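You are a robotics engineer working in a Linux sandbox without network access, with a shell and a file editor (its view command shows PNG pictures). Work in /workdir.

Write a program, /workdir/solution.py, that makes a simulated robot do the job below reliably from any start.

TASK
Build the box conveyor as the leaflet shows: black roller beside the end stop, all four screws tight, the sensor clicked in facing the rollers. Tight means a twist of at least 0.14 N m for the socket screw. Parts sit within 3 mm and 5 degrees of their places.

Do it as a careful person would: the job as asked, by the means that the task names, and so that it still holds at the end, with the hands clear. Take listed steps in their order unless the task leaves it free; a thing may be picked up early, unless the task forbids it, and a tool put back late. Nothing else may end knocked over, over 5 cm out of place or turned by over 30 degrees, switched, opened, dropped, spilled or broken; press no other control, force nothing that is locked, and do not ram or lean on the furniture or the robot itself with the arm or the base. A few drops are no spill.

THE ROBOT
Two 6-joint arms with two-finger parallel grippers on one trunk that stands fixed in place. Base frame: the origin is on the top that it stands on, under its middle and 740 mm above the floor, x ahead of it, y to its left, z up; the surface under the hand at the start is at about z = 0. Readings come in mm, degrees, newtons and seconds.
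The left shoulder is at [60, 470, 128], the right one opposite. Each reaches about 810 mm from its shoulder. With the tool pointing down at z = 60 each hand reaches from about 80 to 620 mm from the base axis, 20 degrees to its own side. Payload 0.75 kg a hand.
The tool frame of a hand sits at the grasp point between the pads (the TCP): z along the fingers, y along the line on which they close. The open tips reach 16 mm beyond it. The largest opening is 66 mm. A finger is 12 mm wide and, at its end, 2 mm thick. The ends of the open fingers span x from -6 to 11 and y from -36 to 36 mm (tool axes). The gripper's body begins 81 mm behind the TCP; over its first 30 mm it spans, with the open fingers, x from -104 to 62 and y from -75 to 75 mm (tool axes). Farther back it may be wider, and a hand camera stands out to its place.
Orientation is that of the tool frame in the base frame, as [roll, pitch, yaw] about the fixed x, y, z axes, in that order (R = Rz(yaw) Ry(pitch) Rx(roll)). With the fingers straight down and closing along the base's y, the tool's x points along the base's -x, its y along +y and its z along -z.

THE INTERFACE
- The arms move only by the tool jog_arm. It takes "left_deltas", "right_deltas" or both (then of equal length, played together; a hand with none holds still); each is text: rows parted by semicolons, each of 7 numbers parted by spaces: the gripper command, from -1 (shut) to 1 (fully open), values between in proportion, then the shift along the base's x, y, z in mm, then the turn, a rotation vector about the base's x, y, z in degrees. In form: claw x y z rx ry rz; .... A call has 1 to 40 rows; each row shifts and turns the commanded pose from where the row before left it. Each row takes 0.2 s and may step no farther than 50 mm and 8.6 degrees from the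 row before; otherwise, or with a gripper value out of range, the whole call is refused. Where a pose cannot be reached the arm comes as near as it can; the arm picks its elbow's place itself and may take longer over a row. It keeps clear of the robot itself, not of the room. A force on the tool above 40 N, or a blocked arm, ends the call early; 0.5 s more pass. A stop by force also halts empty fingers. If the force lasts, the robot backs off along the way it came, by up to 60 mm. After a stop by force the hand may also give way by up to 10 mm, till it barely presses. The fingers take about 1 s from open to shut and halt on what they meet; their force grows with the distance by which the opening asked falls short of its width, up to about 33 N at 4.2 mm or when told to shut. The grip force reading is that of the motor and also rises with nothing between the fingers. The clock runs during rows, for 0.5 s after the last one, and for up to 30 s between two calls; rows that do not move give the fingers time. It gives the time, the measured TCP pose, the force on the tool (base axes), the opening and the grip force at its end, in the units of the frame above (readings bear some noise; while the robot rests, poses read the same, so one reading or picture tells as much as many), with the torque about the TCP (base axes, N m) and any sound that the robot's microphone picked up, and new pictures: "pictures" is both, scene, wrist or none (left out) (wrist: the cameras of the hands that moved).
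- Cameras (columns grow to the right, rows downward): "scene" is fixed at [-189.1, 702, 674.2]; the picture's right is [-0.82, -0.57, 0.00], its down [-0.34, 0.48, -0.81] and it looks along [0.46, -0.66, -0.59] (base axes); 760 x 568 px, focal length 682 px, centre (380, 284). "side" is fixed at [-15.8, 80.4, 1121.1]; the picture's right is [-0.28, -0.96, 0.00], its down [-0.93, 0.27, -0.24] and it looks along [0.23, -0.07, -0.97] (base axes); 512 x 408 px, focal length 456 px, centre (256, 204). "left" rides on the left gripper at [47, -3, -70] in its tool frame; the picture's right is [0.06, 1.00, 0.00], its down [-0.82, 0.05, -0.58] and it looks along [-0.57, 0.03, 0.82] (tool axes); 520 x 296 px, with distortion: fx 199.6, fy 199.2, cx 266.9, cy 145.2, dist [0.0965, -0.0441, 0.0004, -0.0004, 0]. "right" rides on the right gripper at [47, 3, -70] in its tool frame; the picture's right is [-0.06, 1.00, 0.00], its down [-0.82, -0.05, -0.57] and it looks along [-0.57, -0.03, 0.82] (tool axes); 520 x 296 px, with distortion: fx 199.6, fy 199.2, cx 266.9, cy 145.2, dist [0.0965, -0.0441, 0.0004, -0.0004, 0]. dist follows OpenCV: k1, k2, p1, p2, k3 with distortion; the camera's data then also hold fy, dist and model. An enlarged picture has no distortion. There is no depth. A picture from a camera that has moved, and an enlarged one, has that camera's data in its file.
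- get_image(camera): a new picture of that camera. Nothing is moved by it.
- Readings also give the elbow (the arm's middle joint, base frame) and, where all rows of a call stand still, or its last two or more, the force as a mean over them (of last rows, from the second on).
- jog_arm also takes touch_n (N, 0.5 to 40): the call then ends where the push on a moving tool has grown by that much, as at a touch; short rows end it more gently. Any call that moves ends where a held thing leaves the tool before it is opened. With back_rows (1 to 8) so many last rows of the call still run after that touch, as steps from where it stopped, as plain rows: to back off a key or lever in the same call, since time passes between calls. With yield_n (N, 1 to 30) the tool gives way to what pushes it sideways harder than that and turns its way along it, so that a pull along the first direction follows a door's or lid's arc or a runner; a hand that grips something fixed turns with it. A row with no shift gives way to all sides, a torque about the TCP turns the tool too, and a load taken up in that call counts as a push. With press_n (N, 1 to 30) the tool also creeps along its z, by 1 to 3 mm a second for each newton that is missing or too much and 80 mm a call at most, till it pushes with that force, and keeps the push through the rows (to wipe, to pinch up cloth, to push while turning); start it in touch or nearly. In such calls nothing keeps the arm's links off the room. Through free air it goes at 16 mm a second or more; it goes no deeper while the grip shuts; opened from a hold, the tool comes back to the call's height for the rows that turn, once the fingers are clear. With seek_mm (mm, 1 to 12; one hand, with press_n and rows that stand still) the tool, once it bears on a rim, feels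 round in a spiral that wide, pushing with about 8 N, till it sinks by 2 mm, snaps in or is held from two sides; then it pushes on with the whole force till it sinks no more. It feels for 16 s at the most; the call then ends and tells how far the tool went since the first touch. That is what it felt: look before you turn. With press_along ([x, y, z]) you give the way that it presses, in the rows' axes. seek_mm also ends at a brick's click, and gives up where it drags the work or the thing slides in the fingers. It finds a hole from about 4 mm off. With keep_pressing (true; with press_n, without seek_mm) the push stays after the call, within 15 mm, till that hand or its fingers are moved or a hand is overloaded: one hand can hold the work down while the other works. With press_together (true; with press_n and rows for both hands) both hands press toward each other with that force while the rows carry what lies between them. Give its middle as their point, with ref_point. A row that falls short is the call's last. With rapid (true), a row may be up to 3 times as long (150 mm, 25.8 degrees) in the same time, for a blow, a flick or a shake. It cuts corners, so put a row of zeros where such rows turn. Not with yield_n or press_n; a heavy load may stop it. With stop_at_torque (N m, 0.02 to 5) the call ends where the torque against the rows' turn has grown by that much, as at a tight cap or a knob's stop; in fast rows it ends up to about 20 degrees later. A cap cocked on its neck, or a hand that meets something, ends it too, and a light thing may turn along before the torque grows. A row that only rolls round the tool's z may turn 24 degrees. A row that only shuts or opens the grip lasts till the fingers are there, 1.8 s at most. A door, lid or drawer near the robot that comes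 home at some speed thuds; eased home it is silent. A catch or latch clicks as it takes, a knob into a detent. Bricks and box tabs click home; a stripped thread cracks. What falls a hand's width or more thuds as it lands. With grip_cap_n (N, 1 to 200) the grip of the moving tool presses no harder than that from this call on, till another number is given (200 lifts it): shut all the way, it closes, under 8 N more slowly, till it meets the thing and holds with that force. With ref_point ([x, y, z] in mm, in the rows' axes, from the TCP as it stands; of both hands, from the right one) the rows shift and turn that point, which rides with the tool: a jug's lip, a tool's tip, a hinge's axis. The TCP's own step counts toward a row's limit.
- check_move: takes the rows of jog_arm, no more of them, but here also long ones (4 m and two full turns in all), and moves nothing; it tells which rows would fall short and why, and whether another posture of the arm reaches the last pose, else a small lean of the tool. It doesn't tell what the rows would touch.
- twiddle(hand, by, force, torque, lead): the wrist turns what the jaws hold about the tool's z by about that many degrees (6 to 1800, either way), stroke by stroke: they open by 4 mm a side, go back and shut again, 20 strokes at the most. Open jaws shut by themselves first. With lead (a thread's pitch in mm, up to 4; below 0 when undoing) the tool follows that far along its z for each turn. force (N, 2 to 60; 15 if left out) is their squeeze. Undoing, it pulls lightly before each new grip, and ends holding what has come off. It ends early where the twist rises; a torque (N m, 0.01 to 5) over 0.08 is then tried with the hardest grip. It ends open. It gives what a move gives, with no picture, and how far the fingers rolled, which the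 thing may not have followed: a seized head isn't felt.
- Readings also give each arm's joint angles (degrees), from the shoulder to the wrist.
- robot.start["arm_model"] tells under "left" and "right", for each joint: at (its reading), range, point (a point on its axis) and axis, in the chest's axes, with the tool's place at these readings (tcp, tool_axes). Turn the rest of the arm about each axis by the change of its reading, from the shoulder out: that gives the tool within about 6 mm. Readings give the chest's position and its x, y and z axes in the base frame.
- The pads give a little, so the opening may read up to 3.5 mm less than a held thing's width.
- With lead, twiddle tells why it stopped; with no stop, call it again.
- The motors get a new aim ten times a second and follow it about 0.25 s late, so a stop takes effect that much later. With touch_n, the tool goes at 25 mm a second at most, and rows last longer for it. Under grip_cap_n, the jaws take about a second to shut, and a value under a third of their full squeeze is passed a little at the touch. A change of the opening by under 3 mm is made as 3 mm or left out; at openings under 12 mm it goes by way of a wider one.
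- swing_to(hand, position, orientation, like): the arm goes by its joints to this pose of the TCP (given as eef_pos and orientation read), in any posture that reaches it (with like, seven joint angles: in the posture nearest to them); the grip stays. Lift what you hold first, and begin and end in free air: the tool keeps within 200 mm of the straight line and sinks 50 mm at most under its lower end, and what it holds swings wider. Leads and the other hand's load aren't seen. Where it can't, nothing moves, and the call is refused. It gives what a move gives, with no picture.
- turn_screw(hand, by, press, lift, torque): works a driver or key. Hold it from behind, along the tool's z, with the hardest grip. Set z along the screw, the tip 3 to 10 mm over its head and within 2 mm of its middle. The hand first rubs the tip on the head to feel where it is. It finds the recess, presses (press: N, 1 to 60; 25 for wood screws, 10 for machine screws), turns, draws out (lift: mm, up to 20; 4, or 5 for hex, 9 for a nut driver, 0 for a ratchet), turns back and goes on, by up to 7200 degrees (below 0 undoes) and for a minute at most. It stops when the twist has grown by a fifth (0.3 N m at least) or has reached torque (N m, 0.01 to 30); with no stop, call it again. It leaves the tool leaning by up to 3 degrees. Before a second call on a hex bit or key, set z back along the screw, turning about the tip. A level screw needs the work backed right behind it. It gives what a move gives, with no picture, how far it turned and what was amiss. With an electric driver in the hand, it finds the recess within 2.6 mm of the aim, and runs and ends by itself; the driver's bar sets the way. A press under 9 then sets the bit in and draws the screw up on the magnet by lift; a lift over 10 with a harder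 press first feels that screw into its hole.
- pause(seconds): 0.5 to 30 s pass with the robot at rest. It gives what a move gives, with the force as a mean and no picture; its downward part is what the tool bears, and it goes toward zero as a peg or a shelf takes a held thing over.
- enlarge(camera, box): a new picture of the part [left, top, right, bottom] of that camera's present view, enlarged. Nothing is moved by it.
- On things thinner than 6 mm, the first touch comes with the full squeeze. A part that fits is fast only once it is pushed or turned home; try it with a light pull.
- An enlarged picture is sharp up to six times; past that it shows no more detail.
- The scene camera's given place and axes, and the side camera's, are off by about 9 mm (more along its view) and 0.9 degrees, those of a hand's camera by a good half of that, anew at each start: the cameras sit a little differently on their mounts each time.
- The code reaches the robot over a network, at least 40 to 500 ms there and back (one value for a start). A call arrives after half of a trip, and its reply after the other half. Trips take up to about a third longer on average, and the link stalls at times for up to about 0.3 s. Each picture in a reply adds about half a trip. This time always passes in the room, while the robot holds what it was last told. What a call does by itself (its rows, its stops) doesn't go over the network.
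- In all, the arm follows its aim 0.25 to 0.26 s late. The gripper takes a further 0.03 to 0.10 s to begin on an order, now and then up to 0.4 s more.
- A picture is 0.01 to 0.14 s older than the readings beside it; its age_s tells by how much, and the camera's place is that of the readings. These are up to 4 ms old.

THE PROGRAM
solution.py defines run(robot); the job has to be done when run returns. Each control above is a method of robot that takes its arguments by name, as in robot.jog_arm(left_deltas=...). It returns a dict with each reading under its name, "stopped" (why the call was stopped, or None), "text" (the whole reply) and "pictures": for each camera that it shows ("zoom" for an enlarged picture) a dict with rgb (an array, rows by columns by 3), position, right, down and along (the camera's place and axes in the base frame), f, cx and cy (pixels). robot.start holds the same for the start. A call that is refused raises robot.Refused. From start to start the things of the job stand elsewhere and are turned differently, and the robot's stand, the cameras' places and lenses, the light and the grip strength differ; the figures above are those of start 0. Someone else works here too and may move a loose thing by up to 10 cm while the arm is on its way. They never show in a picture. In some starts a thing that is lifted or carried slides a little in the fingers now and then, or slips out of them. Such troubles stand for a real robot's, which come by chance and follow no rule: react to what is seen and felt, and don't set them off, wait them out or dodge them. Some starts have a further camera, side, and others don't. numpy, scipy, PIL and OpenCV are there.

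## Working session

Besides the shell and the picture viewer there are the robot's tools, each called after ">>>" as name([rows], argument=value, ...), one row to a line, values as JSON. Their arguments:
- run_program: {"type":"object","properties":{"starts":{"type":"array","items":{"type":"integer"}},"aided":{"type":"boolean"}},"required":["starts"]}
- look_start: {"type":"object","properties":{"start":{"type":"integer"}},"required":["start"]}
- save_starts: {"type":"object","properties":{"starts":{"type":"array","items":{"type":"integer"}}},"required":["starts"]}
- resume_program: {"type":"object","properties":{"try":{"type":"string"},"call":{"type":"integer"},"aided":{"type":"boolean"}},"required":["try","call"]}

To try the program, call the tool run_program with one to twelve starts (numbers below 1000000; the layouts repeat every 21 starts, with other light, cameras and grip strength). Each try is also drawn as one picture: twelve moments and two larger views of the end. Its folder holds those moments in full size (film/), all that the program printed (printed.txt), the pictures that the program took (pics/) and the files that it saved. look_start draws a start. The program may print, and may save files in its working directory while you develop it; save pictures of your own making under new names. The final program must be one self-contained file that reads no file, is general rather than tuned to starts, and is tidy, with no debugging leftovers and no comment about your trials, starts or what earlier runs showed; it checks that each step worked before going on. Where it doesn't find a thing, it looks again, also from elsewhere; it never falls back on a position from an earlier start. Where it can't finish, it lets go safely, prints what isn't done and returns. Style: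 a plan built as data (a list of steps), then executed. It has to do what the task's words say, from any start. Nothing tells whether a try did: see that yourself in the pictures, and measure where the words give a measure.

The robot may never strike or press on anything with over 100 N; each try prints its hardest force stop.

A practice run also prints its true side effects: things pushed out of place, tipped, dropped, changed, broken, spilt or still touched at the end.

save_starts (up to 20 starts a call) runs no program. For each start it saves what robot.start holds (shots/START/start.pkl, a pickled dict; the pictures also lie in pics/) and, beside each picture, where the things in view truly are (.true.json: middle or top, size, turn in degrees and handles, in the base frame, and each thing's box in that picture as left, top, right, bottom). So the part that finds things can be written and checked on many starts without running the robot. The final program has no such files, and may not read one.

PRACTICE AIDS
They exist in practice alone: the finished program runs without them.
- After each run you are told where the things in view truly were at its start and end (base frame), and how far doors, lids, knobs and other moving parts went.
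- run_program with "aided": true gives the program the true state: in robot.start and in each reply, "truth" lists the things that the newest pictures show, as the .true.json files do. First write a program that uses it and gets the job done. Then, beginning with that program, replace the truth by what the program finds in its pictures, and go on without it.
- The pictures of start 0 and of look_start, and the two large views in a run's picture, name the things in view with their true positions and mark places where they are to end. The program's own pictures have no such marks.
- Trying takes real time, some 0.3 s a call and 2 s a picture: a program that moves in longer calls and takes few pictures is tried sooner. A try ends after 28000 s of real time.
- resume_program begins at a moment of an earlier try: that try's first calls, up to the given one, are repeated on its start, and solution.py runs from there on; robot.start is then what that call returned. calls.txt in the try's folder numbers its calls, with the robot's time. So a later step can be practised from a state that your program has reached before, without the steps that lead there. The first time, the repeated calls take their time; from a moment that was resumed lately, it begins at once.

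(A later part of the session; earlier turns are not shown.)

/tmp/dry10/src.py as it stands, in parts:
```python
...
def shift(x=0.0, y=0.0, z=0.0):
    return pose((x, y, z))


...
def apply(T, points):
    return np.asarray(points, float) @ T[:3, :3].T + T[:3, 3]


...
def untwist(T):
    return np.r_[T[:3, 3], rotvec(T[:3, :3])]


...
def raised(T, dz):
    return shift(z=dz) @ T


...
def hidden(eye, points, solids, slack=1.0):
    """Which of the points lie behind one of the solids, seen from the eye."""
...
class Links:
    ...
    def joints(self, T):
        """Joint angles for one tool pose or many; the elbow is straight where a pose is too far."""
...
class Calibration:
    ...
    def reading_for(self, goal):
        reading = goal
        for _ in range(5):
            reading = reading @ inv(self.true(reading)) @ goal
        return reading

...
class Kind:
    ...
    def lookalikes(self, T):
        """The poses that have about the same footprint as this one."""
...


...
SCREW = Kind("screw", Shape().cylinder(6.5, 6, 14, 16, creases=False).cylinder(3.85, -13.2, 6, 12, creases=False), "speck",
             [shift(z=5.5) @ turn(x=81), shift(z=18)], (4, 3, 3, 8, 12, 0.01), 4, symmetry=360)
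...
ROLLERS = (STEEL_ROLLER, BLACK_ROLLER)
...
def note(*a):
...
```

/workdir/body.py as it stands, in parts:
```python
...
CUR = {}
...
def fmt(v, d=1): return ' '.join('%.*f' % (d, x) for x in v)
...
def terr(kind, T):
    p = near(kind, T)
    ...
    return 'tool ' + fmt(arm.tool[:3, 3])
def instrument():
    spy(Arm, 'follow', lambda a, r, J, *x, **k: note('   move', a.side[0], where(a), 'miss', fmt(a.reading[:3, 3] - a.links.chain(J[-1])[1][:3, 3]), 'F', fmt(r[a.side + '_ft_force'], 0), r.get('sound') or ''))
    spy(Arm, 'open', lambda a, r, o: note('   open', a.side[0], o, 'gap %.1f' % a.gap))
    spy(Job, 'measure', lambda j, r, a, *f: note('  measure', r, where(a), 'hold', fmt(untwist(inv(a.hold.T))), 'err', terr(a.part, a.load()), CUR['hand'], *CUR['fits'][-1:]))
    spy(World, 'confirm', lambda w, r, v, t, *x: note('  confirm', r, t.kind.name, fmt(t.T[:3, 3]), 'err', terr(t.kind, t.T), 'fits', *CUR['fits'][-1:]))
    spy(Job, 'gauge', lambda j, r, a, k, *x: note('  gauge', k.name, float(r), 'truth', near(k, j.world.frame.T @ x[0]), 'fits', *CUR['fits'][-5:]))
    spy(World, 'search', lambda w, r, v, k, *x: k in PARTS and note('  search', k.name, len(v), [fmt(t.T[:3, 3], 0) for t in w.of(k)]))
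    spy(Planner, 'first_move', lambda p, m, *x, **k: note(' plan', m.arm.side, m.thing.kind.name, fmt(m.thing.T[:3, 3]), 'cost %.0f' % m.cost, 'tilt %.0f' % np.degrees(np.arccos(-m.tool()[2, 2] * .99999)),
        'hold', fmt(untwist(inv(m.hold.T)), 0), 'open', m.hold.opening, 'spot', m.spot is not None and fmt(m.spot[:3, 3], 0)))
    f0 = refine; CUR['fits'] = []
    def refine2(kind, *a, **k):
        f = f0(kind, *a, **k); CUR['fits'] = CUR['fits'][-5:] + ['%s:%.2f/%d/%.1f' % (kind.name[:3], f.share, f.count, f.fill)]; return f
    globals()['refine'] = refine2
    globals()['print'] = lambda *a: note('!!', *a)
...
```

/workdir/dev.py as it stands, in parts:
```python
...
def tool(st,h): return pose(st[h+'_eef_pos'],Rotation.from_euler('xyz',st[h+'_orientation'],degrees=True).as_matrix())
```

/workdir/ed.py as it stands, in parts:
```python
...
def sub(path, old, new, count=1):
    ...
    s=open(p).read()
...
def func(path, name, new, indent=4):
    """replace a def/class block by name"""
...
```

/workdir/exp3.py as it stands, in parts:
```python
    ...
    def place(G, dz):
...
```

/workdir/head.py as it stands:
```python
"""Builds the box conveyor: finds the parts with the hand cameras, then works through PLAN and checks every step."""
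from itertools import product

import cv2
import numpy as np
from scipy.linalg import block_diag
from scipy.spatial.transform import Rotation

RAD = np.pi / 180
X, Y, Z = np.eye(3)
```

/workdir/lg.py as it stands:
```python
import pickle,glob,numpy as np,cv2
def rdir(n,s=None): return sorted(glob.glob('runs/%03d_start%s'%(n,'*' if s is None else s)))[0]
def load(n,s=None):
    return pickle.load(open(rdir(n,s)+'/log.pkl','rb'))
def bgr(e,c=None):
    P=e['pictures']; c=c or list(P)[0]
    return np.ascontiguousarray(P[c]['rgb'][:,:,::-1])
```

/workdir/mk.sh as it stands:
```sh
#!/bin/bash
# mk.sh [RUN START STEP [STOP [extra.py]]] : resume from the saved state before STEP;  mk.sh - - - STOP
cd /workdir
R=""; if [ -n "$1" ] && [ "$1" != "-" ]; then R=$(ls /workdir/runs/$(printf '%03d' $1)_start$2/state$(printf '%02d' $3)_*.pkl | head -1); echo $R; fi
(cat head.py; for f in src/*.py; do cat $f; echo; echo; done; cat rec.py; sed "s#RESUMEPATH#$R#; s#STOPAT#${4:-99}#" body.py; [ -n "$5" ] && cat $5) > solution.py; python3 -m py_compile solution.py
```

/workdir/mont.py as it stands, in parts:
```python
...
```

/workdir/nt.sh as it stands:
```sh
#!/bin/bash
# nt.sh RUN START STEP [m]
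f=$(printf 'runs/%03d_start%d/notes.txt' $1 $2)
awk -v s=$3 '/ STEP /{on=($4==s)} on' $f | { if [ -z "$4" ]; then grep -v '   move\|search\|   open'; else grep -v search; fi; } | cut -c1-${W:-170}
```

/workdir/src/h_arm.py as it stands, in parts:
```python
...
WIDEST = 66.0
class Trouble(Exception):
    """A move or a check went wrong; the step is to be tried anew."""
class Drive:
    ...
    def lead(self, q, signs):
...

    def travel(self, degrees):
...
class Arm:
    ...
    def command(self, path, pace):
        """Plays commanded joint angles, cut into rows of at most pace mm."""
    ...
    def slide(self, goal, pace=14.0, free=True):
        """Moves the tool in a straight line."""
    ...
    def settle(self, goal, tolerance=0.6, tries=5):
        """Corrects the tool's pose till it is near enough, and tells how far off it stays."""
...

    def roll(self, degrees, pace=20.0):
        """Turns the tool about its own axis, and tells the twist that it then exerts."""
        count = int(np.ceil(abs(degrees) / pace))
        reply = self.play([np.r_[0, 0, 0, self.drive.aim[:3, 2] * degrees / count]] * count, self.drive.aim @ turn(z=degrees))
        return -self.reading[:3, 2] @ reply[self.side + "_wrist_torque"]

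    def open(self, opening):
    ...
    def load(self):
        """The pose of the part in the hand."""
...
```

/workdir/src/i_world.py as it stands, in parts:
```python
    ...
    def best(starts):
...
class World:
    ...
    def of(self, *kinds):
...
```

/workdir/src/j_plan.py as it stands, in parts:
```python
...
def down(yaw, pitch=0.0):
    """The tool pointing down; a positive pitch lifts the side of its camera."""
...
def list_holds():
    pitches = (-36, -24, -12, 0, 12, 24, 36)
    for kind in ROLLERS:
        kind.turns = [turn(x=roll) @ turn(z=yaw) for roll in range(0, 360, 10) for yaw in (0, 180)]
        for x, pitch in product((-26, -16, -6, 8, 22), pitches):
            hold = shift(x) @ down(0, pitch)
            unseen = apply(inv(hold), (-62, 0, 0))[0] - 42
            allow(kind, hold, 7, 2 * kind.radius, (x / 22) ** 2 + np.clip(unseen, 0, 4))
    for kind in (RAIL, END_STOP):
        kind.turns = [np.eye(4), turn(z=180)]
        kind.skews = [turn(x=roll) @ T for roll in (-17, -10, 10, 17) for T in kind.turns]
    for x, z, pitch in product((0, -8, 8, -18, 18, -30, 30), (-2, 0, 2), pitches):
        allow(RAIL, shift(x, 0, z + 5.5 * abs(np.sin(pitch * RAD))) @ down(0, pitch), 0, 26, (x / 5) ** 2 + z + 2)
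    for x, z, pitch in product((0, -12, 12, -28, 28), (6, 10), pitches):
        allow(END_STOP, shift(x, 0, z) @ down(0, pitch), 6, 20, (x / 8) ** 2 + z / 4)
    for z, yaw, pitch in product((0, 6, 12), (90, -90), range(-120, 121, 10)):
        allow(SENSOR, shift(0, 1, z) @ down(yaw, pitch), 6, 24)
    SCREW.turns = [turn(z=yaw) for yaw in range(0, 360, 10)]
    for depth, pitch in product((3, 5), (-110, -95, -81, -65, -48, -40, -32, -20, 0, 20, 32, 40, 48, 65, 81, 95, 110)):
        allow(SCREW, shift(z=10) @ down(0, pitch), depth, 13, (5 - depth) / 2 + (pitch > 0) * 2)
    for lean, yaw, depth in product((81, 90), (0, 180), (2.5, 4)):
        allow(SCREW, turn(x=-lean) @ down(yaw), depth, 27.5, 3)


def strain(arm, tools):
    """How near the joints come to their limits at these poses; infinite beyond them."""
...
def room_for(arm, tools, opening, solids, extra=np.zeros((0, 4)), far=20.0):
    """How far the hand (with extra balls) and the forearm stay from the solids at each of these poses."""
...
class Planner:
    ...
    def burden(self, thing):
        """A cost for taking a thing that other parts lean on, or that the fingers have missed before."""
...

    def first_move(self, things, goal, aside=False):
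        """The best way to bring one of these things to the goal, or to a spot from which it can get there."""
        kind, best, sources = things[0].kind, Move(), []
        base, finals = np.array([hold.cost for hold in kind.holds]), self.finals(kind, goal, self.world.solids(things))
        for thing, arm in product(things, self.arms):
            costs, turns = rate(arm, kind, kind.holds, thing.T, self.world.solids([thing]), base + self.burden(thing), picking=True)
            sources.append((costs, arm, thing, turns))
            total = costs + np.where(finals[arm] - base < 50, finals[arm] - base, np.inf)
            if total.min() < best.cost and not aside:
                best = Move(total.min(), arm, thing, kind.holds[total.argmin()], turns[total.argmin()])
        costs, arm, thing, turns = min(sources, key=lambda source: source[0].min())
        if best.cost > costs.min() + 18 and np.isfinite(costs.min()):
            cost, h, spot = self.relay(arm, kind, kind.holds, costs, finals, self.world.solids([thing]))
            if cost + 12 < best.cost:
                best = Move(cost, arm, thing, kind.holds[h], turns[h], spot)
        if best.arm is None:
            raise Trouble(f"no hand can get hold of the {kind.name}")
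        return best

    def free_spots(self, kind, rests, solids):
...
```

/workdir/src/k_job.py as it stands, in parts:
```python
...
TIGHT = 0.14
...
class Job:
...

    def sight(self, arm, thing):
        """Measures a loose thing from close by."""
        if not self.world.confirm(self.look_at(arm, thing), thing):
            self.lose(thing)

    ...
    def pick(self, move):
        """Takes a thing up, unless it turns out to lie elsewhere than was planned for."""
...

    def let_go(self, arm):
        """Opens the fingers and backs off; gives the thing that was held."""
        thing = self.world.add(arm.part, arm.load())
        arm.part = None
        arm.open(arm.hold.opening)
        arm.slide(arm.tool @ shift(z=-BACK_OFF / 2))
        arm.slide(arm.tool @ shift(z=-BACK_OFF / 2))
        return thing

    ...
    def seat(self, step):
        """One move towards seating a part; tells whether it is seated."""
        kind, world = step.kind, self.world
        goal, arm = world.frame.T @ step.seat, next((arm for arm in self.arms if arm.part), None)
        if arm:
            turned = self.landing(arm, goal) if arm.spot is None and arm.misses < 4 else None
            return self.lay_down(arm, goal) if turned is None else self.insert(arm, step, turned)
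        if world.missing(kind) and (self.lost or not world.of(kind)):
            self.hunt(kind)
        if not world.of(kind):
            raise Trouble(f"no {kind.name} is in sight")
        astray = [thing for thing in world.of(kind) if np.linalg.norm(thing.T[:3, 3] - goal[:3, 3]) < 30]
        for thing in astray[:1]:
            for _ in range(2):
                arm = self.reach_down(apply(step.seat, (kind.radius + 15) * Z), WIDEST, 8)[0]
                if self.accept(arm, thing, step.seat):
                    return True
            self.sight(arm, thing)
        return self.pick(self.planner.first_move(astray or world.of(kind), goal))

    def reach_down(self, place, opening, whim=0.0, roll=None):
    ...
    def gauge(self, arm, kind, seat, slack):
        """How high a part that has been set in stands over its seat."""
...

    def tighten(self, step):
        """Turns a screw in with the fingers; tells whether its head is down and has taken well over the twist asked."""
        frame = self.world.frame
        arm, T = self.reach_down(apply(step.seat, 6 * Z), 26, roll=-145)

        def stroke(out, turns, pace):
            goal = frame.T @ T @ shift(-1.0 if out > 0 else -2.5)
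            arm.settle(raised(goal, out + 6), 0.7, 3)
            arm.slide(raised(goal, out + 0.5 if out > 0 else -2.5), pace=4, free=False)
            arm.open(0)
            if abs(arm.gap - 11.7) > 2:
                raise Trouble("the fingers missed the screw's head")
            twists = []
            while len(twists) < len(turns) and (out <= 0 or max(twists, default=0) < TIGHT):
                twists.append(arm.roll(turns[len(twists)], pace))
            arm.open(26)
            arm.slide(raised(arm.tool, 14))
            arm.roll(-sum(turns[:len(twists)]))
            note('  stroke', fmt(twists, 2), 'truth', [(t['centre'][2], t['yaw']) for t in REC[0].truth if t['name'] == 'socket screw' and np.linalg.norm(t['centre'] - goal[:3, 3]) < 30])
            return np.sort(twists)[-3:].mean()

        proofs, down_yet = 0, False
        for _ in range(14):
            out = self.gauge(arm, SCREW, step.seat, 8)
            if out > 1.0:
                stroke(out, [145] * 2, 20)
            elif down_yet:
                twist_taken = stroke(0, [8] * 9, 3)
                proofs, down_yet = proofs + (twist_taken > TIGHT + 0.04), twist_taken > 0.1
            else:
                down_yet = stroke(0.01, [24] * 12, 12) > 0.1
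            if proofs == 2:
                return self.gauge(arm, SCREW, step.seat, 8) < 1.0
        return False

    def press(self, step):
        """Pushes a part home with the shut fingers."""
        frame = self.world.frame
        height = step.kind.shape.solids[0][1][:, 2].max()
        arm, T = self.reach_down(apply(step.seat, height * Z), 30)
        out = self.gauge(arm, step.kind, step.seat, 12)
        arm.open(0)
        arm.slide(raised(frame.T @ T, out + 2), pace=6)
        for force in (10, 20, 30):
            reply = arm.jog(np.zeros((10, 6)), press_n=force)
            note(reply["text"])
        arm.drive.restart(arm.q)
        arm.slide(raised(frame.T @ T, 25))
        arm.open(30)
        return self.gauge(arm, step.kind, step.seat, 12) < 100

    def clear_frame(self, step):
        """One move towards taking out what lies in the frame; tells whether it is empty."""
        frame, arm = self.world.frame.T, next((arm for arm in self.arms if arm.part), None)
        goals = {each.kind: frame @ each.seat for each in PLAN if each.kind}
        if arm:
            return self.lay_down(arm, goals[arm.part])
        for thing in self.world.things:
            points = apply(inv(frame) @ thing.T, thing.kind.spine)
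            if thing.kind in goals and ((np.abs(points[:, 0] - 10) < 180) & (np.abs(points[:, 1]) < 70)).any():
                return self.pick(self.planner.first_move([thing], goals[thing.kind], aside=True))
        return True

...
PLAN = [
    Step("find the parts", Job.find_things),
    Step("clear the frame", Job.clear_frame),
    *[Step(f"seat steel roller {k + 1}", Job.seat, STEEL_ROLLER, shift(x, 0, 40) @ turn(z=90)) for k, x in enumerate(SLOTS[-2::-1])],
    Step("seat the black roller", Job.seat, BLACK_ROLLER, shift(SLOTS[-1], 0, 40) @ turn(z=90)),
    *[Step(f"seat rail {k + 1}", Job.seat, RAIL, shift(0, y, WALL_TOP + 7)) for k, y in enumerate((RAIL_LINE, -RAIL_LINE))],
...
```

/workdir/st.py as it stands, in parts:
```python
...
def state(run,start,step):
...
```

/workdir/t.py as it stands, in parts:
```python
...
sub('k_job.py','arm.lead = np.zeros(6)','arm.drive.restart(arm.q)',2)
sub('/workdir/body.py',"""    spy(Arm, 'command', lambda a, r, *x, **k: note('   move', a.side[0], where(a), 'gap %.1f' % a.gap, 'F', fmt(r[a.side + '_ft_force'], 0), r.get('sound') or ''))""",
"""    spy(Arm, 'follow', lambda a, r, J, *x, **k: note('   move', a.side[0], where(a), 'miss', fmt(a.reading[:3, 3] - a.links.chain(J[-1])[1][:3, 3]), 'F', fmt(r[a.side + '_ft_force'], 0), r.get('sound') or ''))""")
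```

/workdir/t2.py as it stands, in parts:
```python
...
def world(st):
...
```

```bash
cd /workdir; cat ed.py; cat st.py; cat > e1.py <<'E'
from ed import *
func('src/k_job.py', 'tighten', '''
    def tighten(self, step):
        """Turns a screw in with the fingers; tells whether its head is down and has taken more than the twist asked."""
        frame = self.world.frame
        arm, T = self.reach_down(step.seat @ shift(z=6), 21, -145)
        self.gauge(arm, SCREW, step.seat, 8)
        arm.settle(raised(frame.T @ T, 12), 0.7, 3)
        arm.slide(raised(frame.T @ T, -3), pace=4, free=False)
        rail = arm.reading[2, 3]
        arm.slide(raised(arm.tool, 16))

        def stroke(height, turns, pace, enough=np.inf):
            """One turn of the head, with the fingers' ends so high over the rail; gives the highest twists felt."""
            goal = frame.T @ T @ shift(-1.0 if pace > 5 else -2.5)
            goal = raised(goal, rail + height - arm.calibration.reading_for(goal)[2, 3])
            arm.settle(raised(goal, 6), 0.7, 3)
            arm.slide(goal, pace=4, free=False)
            arm.relax()
            arm.open(0)
            if abs(arm.gap - 11.7) > 2:
                raise Trouble("the fingers missed the screw's head")
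            twists, z0 = [], arm.reading[2, 3]
            while len(twists) < len(turns) and sum(twist_felt > enough for twist_felt in twists) < 2:
                twists.append(arm.roll(turns[len(twists)], pace))
            note('  stroke', height, 'z', z0 - rail, arm.reading[2, 3] - rail, fmt(twists, 2))
            arm.open(21)
            arm.slide(raised(arm.tool, 14))
            arm.roll(-sum(turns[:len(twists)]))
            return np.sort(twists)[-3:].mean()

        for _ in range(12):
            out = self.gauge(arm, SCREW, step.seat, 8)
            if out > 1.0:
                stroke(out + 1.0, [145] * 2, 20)
            elif stroke(1.8, [24] * 12, 12, TIGHT) > 0.11:
                for _ in range(2):
                    stroke(-2.0, [8] * 9, 3)
                    self.gauge(arm, SCREW, step.seat, 8)
                if stroke(1.2, [8] * 9, 3) > TIGHT + 0.02:
                    return self.gauge(arm, SCREW, step.seat, 8) < 1.0
        return False
''', 4)
func('src/k_job.py', 'reach_down', '''
    def reach_down(self, place, opening, roll=None):
        """Brings the handier arm upright over a place on the frame; gives it, and its pose with the fingers' ends there."""
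        options, solids = [], self.world.solids([self.world.frame])
        for arm, yaw in product(self.arms, range(-180, 180, 10)):
            T = shift(*place[:3, 3]) @ down(yaw) @ shift(z=-16)
            tools = np.array([self.world.frame.T @ raised(T, dz) for dz in (0, 30)])
            cost = strain(arm, tools).mean() + 30 / max(room_for(arm, tools, opening, solids).min(), 0.1)
            options.append((cost + (0 if roll is None else abs(arm.links.joints(tools[0])[5] - roll) / 10), arm, T))
        _, arm, T = min(options, key=lambda option: option[0])
        arm.open(opening)
        self.travel(arm, raised(self.world.frame.T @ T, 30))
        return arm, T
''', 4)
sub('src/k_job.py', '''    def sight(self, arm, thing):''', '''    def approach(self, thing):
        """Brings a hand to where it has a good view of a thing, from another side each time; gives that arm."""
        solids, blockers, options = self.world.solids(), self.world.blockers([thing]), []
        for arm, yaw, pitch in product(self.arms, range(-180, 180, 15), (-25, 0, 25)):
            T = shift(*thing.T[:3, 3]) @ down(yaw, pitch) @ shift(z=-65 - thing.kind.radius)
            covered = hidden((T @ arm.eye.mount)[:3, 3], apply(thing.T, thing.kind.spine), blockers).mean()
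            cost = strain(arm, T) + 100 / max(room_for(arm, T[None], WIDEST, solids)[0], 0.1) + 20 * covered
            options.append((cost + abs(pitch) / 10 + self.planner.chance.uniform(0, 8), arm, T))
        _, arm, T = min(options, key=lambda option: option[0])
        arm.open(WIDEST)
        self.travel(arm, T)
        return arm

    def sight(self, arm, thing):''')
sub('src/k_job.py', '''                arm = self.reach_down(apply(step.seat, (kind.radius + 15) * Z), WIDEST, 8)[0]
''', '''                arm = self.approach(thing)
''')
sub('src/k_job.py', '''        return self.pick(self.planner.first_move(astray or world.of(kind), goal))
''', '''        return self.fetch(astray or world.of(kind), goal)
''')
sub('src/k_job.py', '''self.pick(self.planner.first_move([thing], goals[thing.kind], aside=True))''', '''self.fetch([thing], goals[thing.kind], aside=True)''')
sub('src/k_job.py', '''    def let_go(self, arm):''', '''    def fetch(self, things, goal, aside=False):
        """Takes up one of the things; if none seems to offer a hold, has a closer look at them."""
        move = self.planner.first_move(things, goal, aside)
        if move.arm:
            return self.pick(move)
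        for thing in things:
            self.sight(self.approach(thing), thing)
        raise Trouble(f"no hand can get hold of the {things[0].kind.name}")

    def let_go(self, arm):''')
sub('src/k_job.py', '''self.reach_down(apply(step.seat, height * Z), 30)''', '''self.reach_down(step.seat @ shift(z=height), 30)''')
sub('src/j_plan.py', '''        if best.arm is None:
            raise Trouble(f"no hand can get hold of the {kind.name}")
        return best
''', '''        return self.first_move(things, goal, aside, 30000) if best.arm is None and most < 30000 else best
''')
sub('src/j_plan.py', '''def first_move(self, things, goal, aside=False):''', '''def first_move(self, things, goal, aside, most=900):''')
sub('src/j_plan.py', '''base + self.burden(thing), picking=True)''', '''base + self.burden(thing), most, True)''')
sub('src/j_plan.py', '''    for lean, yaw, depth in product((81, 90)''', '''    for kind in (SCREW, *ROLLERS):
        kind.skews = [T @ shift(y=y) for y in (-5, 5) for T in kind.turns]
    for lean, yaw, depth in product((81, 90)''')
sub('src/h_arm.py', '''    def roll(self, degrees''', '''    def relax(self):
        """Takes the command back to where the joints push neither way."""
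        self.command([self.q + self.drive.lead(self.q, np.zeros(6))], 28.0)

    def roll(self, degrees''')
E
python3 e1.py; sed -i 's/lambda p, m, \*x, \*\*k: note(. plan.,/lambda p, m, *x, **k: m.arm and note(" plan",/' body.py; grep -n "plan" body.py | head -3; ./nt.sh 21 10 13 m | head -70
```

```text
import re
def sub(path, old, new, count=1):
    p='/workdir/src/'+path if not path.startswith('/') else path
    s=open(p).read()
    assert s.count(old)>=1, ('missing', path, old[:70])
    assert count!=1 or s.count(old)==1, ('many', path, old[:70])
    open(p,'w').write(s.replace(old,new))
def func(path, name, new, indent=4):
    """replace a def/class block by name"""
    p='/workdir/src/'+path
    s=open(p).read(); pad=' '*indent
    m=re.search(r'^%s(def|class) %s\b.*\n((%s .*|)\n)*'%(pad,name,pad),s+'\n',re.M)
    assert m, name
    old=m.group(0).rstrip('\n')
    open(p,'w').write(s.replace(old,new.strip('\n')))
from dev import *
import sys, __main__
def state(run,start,step):
    f=sorted(glob.glob('/workdir/runs/%03d_start%d/state%02d_*.pkl'%(run,start,step)))[0]
    class U(pickle.Unpickler):
        def persistent_load(s,n): return globals().get(n)
    return U(open(f,'rb')).load()[1]
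if __name__=='__main__':
    job=state(*map(int,sys.argv[1:4]))
    for t in job.world.things: print(t.kind.name, t.T[:3,3], round(heading(t.T[:3,0])))
46:    spy(Planner, 'first_move', lambda p, m, *x, **k: m.arm and note(" plan", m.arm.side, m.thing.kind.name, fmt(m.thing.T[:3, 3]), 'cost %.0f' % m.cost, 'tilt %.0f' % np.degrees(np.arccos(-m.tool()[2, 2] * .99999)),
120 762s STEP 13 set screw 2
120 762s  plan right screw 184.3 -340.2 16.2 cost 15 tilt 46 hold 9 0 20 -0 -132 -0 open 28 spot False
121 766s    open r 28 gap 29.2
123 777s    move r tool 157.1 -310.5 68.9 miss -0.5 -0.6 1.3 F 1 2 5 
125 777s   confirm True screw 187.4 -341.1 17.2 err 1.4 -0.1 -0.8 fits scr:0.87/95/1.0
126 780s    move r tool 169.7 -322.1 51.3 miss -1.6 -0.2 -1.1 F -2 2 7 
128 780s   confirm True screw 188.0 -341.5 17.2 err 2.0 -0.5 -0.8 fits scr:0.86/109/1.0
129 782s    move r tool 178.9 -331.0 42.4 miss 0.2 -0.7 -0.1 F -2 2 7 
130 784s    move r tool 182.3 -334.8 37.4 miss -0.2 0.1 0.1 F -1 2 6 
131 785s    open r 0 gap 11.8
132 787s    move r tool 182.5 -336.3 80.0 miss -0.5 -0.3 -2.4 F 0 0 -10 
133 795s    move r seat -0.5 1.4 38.3 ends 0.0 -0.0 -0.0 miss 1.4 0.5 2.2 F 1 3 5 
135 795s   measure True seat -1.7 -0.0 36.7 ends 0.2 -0.3 -0.0 hold 10.8 0.0 20.2 -0.4 -133.4 -0.9 err 0.1 3.6 -1.3 0.86/102 fra:0.83/296/1.0
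136 797s    move r seat 0.9 -0.9 16.8 ends 0.0 0.0 -0.0 miss -1.0 -1.0 -1.3 F -4 -7 3 
138 797s   measure True seat 1.9 -0.7 15.1 ends -0.1 0.0 -0.0 hold 12.2 -0.5 20.3 -0.5 -132.6 -0.8 err 0.4 3.0 -0.8 0.85/108 fra:0.81/331/1.0
139 800s    move r seat 0.5 -1.6 13.9 ends -0.1 0.0 -0.0 miss -1.5 -0.3 -3.0 F -10 -20 -0 
140 801s    move r seat -0.9 1.2 24.4 ends 0.1 -0.1 -0.0 miss 0.8 0.8 7.4 F 5 13 -5 
141 803s    move r seat -0.1 0.5 15.7 ends -0.0 -0.0 -0.0 miss 0.4 0.2 -0.3 F -11 -23 -1 
142 804s    move r seat -1.0 1.4 10.9 ends 0.1 -0.0 -0.0 miss 1.2 0.9 3.8 F 1 4 7 
143 809s    move r seat 0.7 1.0 11.7 ends 0.1 -0.1 -0.0 miss 0.7 -0.8 4.6 F -9 -20 3 
144 813s    move r seat 0.0 -0.0 11.6 ends 0.1 -0.1 -0.0 miss -0.4 -0.1 4.6 F -10 -21 3 
145 814s    move r seat -0.4 -0.6 25.7 ends 0.0 -0.0 -0.0 miss -0.8 0.4 1.8 F 0 2 -8 
146 816s    move r seat 0.1 -0.9 40.6 ends 0.1 -0.0 -0.0 miss -1.0 -0.2 4.5 F 4 8 -6 
148 816s   measure True seat 1.2 -2.3 44.6 ends 0.2 0.1 -0.0 hold 11.0 0.2 16.9 -0.2 -132.8 -0.0 err -1.1 0.9 -0.4 0.82/106 fra:0.84/256/1.0
149 822s    move r seat 0.4 0.3 17.0 ends 0.0 0.0 -0.0 miss 0.2 -0.4 -1.0 F 1 3 5 
151 822s   measure True seat -1.5 1.1 15.0 ends 0.1 -0.1 -0.0 hold 10.8 0.3 19.7 -0.4 -133.7 -0.4 err 0.3 2.6 -1.0 0.85/104 fra:0.82/337/1.0
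152 825s    move r seat -0.8 -0.3 19.7 ends 0.0 -0.0 -0.0 miss -0.5 0.8 2.7 F 0 2 -8 
153 826s    move r seat 0.3 0.5 17.0 ends 0.0 0.0 -0.0 miss 0.5 -0.3 -0.1 F -7 -16 1 
154 828s    move r seat 0.5 -0.3 14.8 ends -0.1 -0.0 -0.0 miss -0.4 -0.3 -1.1 F -8 -21 -0 
155 829s    move r seat -1.9 0.5 13.0 ends 0.1 -0.1 -0.0 miss 0.1 1.6 5.9 F 5 12 10 
156 833s    move r seat -0.6 1.2 12.9 ends 0.0 -0.1 -0.0 miss 1.1 0.5 5.9 F -5 -13 4 
157 838s    move r seat -0.2 2.2 13.1 ends 0.1 -0.1 -0.0 miss 2.0 0.0 6.0 F -8 -24 3 
158 839s    move r seat -0.4 -0.5 27.9 ends 0.0 -0.0 -0.0 miss -0.6 0.4 3.9 F 0 1 -8 
159 841s    move r seat 0.6 0.2 38.9 ends 0.0 0.0 -0.0 miss 0.3 -0.6 2.9 F -0 1 -8 
161 841s   measure True seat 2.0 -0.4 39.5 ends 1.2 -0.6 -0.1 hold 11.4 0.2 18.3 -0.3 -141.9 -0.0 err -0.1 2.1 -2.5 0.77/99 fra:0.84/284/1.0
162 844s    move r seat 0.2 -0.1 16.8 ends -0.0 0.0 -0.0 miss -0.1 -0.2 -1.2 F -7 -18 0 
164 844s   measure True seat 0.3 -0.1 16.6 ends -0.1 0.1 -0.0 hold 11.7 -0.1 18.3 -0.4 -140.9 0.1 err 0.2 1.7 -1.4 0.81/99 fra:0.82/318/1.0
165 846s    move r seat 0.3 -2.0 20.4 ends 0.0 -0.0 -0.0 miss -2.0 -0.3 3.4 F 15 34 1 
166 848s    move r seat 1.9 0.8 16.3 ends -0.0 -0.0 -0.0 miss 0.7 -1.8 -0.7 F -12 -27 -2 
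167 849s    move r seat 0.7 0.3 13.8 ends -0.1 -0.0 -0.0 miss 0.3 -0.6 -2.1 F -8 -19 0 
168 851s    move r seat -0.9 0.1 12.8 ends 0.1 -0.1 -0.0 miss -0.1 0.8 5.8 F 15 33 1 
169 855s    move r seat -0.4 1.0 12.6 ends 0.1 -0.0 -0.0 miss 0.7 0.2 5.6 F -10 -24 0 
170 859s    move r seat -1.1 -0.2 13.0 ends 0.1 -0.0 -0.0 miss -0.4 0.9 6.0 F -12 -26 0 
171 860s    move r seat 1.0 -1.2 14.8 ends -0.1 0.0 -0.0 miss -1.2 -0.9 -9.2 F -10 -23 -4 
173 860s   measure True seat -1.0 0.1 14.3 ends -2.6 1.6 -0.5 hold 10.1 -0.0 20.4 -0.4 -123.1 0.9 err 1.2 4.9 -2.7 0.76/169 fra:0.79/320/1.0
174 872s    move r tool 111.7 -43.6 64.9 miss 1.5 -0.7 -0.6 F 0 2 6 
176 872s   measure True tool 111.4 -43.9 65.2 hold 9.9 0.2 20.3 -0.8 -125.3 0.8 err -0.4 0.7 -5.1 0.74/167 fra:0.83/88/1.0
177 875s    move r tool 110.2 -42.6 27.6 miss -0.3 0.1 -0.2 F 0 3 4 
178 876s    move r tool 109.6 -43.9 15.4 miss -0.9 -1.2 -1.3 F 0 -6 3 
179 878s    open r 28 gap 27.4
180 879s    move r tool 111.7 -35.8 33.7 miss -1.5 -1.6 -1.5 F -3 -19 1 
181 880s    move r tool 113.3 -26.7 53.3 miss -1.6 -0.5 -0.5 F -5 -21 0 
183 880s   confirm True screw 103.5 -61.3 5.7 err -0.5 0.7 0.7 fits scr:0.80/167/0.9
183 880s  plan left screw 103.5 -61.3 5.7 cost 9 tilt 40 hold 8 0 21 -0 -140 -0 open 28 spot False
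184 884s    open l 28 gap 27.8
185 889s    move r tool 296.9 -409.9 226.0 miss -3.1 0.0 1.1 F 11 5 5 
186 895s    move l tool 120.0 -17.8 50.9 miss -0.1 -2.7 0.7 F 1 -1 6 
188 895s   confirm True screw 103.2 -62.1 5.4 err -0.8 -0.1 0.4 fits scr:0.87/149/1.0
189 898s    move l tool 117.1 -30.4 34.5 miss 2.2 -0.5 1.5 F -2 12 3 
191 898s   confirm True screw 103.2 -62.5 4.8 err -0.8 -0.5 -0.2 fits scr:0.84/165/0.9
192 901s    move l tool 111.1 -38.9 22.6 miss -0.7 0.3 1.1 F -1 13 4 
193 902s    move l tool 111.3 -39.9 21.2 miss -0.5 -0.7 -0.3 F -5 11 4 
194 903s    move l tool 110.3 -43.9 16.4 miss 0.3 0.1 1.0 F -2 12 6 
195 904s    open l 0 gap 11.8
196 907s    move l tool 110.4 -45.6 64.9 miss 0.0 -0.5 3.0 F 0 -1 -9 
198 918s    move l seat -0.9 0.5 34.0 ends 0.1 0.0 -0.0 miss 0.5 0.8 -2.0 F 2 -1 6 
200 918s   measure True seat -0.7 1.3 34.6 ends 0.1 -0.0 -0.0 hold 7.0 -0.0 21.2 -0.1 -139.6 -0.4 err -1.6 -1.4 0.7 0.83/99 fra:0.85/898/1.0
201 920s    move l seat -0.2 0.6 18.0 ends 0.0 -0.0 -0.0 miss 0.6 0.1 -0.0 F 0 -1 5 
203 920s   measure True seat 0.7 -0.6 17.9 ends -0.2 0.1 -0.0 hold 5.8 0.2 22.3 0.1 -140.9 0.2 err -2.5 -1.9 0.0 0.87/96 fra:0.84/875/1.0
204 922s    move l seat 0.8 -0.5 16.0 ends -0.0 0.0 -0.0 miss -0.5 -0.7 -1.0 F 18 -9 -3 Traceback (most recent call last):
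  File "/workdir/e1.py", line 2, in <module>
    func('src/k_job.py', 'tighten', '''
    ~~~~^^^^^^^^^^^^^^^^^^^^^^^^^^^^^^^
        def tighten(self, step):
        ^^^^^^^^^^^^^^^^^^^^^^^^
    ...<38 lines>...
            return False
            ^^^^^^^^^^^^
    ''', 4)
    ^^^^^^^
  File "/workdir/ed.py", line 11, in func
    s=open(p).read(); pad=' '*indent
      ~~~~^^^
FileNotFoundError: [Errno 2] No such file or directory: '/workdir/src/src/k_job.py'
```

```bash
cd /workdir; sed -i "s#'src/#'#" e1.py; python3 e1.py && python3 - <<'E'
import re
s=open('/workdir/body.py').read()
s=s.replace("'err', terr(a.part, a.load()), CUR['hand']", "'err', terr(a.part, a.load()), 'S', seatpos(), 'q', fmt(a.q[1:], 0), CUR['hand']")
s=s.replace("def instrument():", "def seatpos():\n    return fmt((CUR['job'].world.frame.T @ CUR['step'].seat)[:2, 3]) if CUR['step'].kind else ''\ndef instrument():")
open('/workdir/body.py','w').write(s)
E
cat > x19.py <<'E'
PLAN[17].action = PLAN[18].action = lambda job, step: True
E
ls runs/017_start10/state* runs/017_start5/state* runs/017_start12/state* | tr '\n' ' '; ./mk.sh 21 10 17
```

```text
runs/017_start10/state01_46.pkl runs/017_start10/state02_46.pkl runs/017_start10/state03_82.pkl runs/017_start10/state04_114.pkl runs/017_start10/state05_161.pkl runs/017_start10/state06_193.pkl runs/017_start10/state07_225.pkl runs/017_start10/state08_257.pkl runs/017_start10/state09_289.pkl runs/017_start10/state10_318.pkl runs/017_start10/state11_344.pkl runs/017_start10/state12_378.pkl runs/017_start10/state13_395.pkl runs/017_start10/state13_620_end.pkl runs/017_start12/state01_46.pkl runs/017_start12/state02_46.pkl runs/017_start12/state03_88.pkl runs/017_start12/state04_119.pkl runs/017_start12/state05_151.pkl runs/017_start12/state06_199.pkl runs/017_start12/state07_231.pkl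 runs/017_start12/state08_262.pkl runs/017_start12/state09_336.pkl runs/017_start12/state10_377.pkl runs/017_start12/state11_407.pkl runs/017_start12/state12_437.pkl runs/017_start12/state13_456.pkl runs/017_start5/state01_46.pkl runs/017_start5/state02_46.pkl runs/017_start5/state03_80.pkl runs/017_start5/state04_112.pkl runs/017_start5/state05_150.pkl runs/017_start5/state06_182.pkl runs/017_start5/state07_214.pkl runs/017_start5/state08_244.pkl runs/017_start5/state09_304.pkl runs/017_start5/state10_335.pkl runs/017_start5/state11_362.pkl /workdir/runs/021_start10/state17_477.pkl
```

```bash
cd /workdir; cat dev.py | head -30; python3 tr.py 10 | grep -i "screw\|frame\|sensor\|stop"; cat > t4.py <<'E'
from st import *
import time
job=state(21,10,17)
for t in job.world.things: print(t.kind.name, t.T[:3,3], np.round(t.T[:3,2],2))
goal=job.world.frame.T@PLAN[17].seat
for th in job.world.of(SCREW):
    for T in th.kind.lookalikes(th.T):
        th.T=T
        t0=time.time(); m=job.planner.first_move([th],goal,False); print(time.time()-t0, m.cost, m.arm and (m.arm.side, untwist(m.tool()), untwist(m.turn), m.hold.opening, m.spot is not None))
E
python3 t4.py
```

```text
import glob,pickle,numpy as np,cv2,time
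np.set_printoptions(precision=2,suppress=True,linewidth=200)
exec(open('/workdir/head.py').read())
for _f in sorted(glob.glob('/workdir/src/*.py')): exec(compile(open(_f).read(),_f,'exec'))
from lg import *
from mont import mont
def undist(p):
    if 'dist' not in p: return p
    K=np.array([[p['f'],0,p['cx']-.5],[0,p['fy'],p['cy']-.5],[0,0,1]]); s=1.25
    K2=np.array([[p['f']*s,0,p['cx']*s-.5],[0,p['f']*s,p['cy']*s-.5],[0,0,1]])
    m=cv2.initUndistortRectifyMap(K,np.array(p['dist']),None,K2,(650,370),cv2.CV_32FC1)
    q=dict(p); q['rgb']=cv2.remap(p['rgb'],m[0],m[1],cv2.INTER_CUBIC,borderMode=cv2.BORDER_REPLICATE); q.update(f=p['f']*s,cx=p['cx']*s,cy=p['cy']*s); del q['dist']
    q['blind']=(m[0]<1)|(m[0]>518)|(m[1]<1)|(m[1]>294)
    return q
def draw(view,items,scale=1.5,blockers=(),img=None):
    im=cv2.resize(np.clip(view.rgb[:,:,::-1],0,255).astype(np.uint8) if img is None else img,None,fx=scale,fy=scale,interpolation=cv2.INTER_CUBIC).copy()
    for k,(shape,T) in enumerate(items):
        m=Marks(view,shape,T,2,blockers,'plain',3.0)
        for p in m.pixels: 
            x,y=np.round((p+.5)*scale-.5).astype(int); im[max(y,0):y+1,max(x,0):x+1]=[(0,0,255),(0,255,255),(255,0,255),(0,255,0),(255,255,0)][k%5]
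            if scale>=1.5: im[max(y,0):y+2,max(x,0):x+2]=im[y,x]
    return im
def tool(st,h): return pose(st[h+'_eef_pos'],Rotation.from_euler('xyz',st[h+'_orientation'],degrees=True).as_matrix())
   box sensor [355.0, -444.0, 11.0] -95.0 82  
   end stop [455.0, -240.0, 16.0] 12.0 0  
   socket screw [136.0, -238.0, 18.0] -64.0 0  
   socket screw [169.0, -306.0, 18.0] -64.0 0  
   socket screw [186.0, -340.0, 18.0] -64.0 0  
   socket screw [284.0, -177.0, 5.0] -141.0 81  
frame [302.56  34.93   0.13] [-0.  0.  1.]
end stop [ 454.09 -239.55   16.  ] [-0. -0.  1.]
sensor [ 353.16 -443.97   10.71] [-0.99  0.07  0.14]
screw holder [ 168.9  -308.59    1.3 ] [ 0.01 -0.    1.  ]
rail rest [484.32  23.43   1.39] [-0. -0.  1.]
roller rest [278.69 359.33   0.09] [-0.  0.  1.]
roller rest [490.89 366.73   0.3 ] [0. 0. 1.]
screw [ 284.11 -176.41    5.93] [-0.81  0.57  0.16]
3.0836148262023926 inf None
0.6813437938690186 14.30207190345496 ('right', array([ 299.18, -186.93,   17.53, -144.96,   45.6 ,   66.07]), array([ 0.,  0.,  0.,  0.,  0., 90.]), 21, False)
```

>>> resume_program(try="021_start10", call=855, aided=true)

```text
start 10: the program ran to its end; ended at 1954 s after 366 calls; force stops 2, the hardest at 40 N; side effects: none; picture: runs/022_start10/film.png
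truly, at the start (base frame, mm): steel roller middle [351.0, 502.0, 14.0], turned 119.0 degrees; steel roller middle [280.0, 384.0, 22.0], turned -90.0 degrees; steel roller middle [280.0, 336.0, 22.0], turned -90.0 degrees; steel roller middle [210.0, 237.0, 14.0], turned 108.0 degrees; steel roller middle [486.0, 415.0, 22.0], turned -83.0 degrees; steel roller middle [492.0, 368.0, 22.0], turned -83.0 degrees; brake roller middle [462.0, 240.0, 14.0], turned 77.0 degrees; guide rail middle [455.0, 22.0, 19.0], turned -87.0 degrees; guide rail middle [515.0, 25.0, 19.0], turned -87.0 degrees; end stop middle [455.0, -240.0, 16.0], turned 12.0 degrees; socket screw middle [136.0, -238.0, 18.0], turned -64.0 degrees; socket screw middle [284.0, -177.0, 5.0], turned -141.0 degrees; socket screw middle [169.0, -306.0, 18.0], turned -64.0 degrees; socket screw middle [186.0, -340.0, 18.0], turned -64.0 degrees; box sensor middle [355.0, -444.0, 11.0], turned -95.0 degrees; roller rest middle [492.0, 368.0, 14.0], turned -83.0 degrees
truly, at the end (base frame, mm): steel roller middle [302.0, 185.0, 40.0], turned -90.0 degrees; steel roller middle [303.0, 135.0, 40.0], turned -90.0 degrees; steel roller middle [303.0, 85.0, 40.0], turned 90.0 degrees; steel roller middle [303.0, -65.0, 40.0], turned 90.0 degrees; steel roller middle [304.0, 35.0, 40.0], turned 90.0 degrees; steel roller middle [304.0, -15.0, 40.0], turned -90.0 degrees; brake roller middle [303.0, -115.0, 40.0], turned 90.0 degrees; guide rail middle [234.0, 35.0, 57.0], turned -90.0 degrees; guide rail middle [372.0, 35.0, 57.0], turned -90.0 degrees; end stop middle [303.0, -155.0, 56.0], turned -90.0 degrees; socket screw middle [372.0, -90.0, 58.0], turned -169.0 degrees; socket screw middle [234.0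, 160.0, 58.0], turned -63.0 degrees; socket screw middle [234.0, -90.0, 58.0], turned -54.0 degrees; socket screw middle [372.0, 160.0, 58.0], turned -175.0 degrees; box sensor middle [399.0, 10.0, 67.0], turned -91.0 degrees; hex driver middle [204.0, -380.0, 65.0], turned -64.0 degrees
1380 213 43 256 52 7
```

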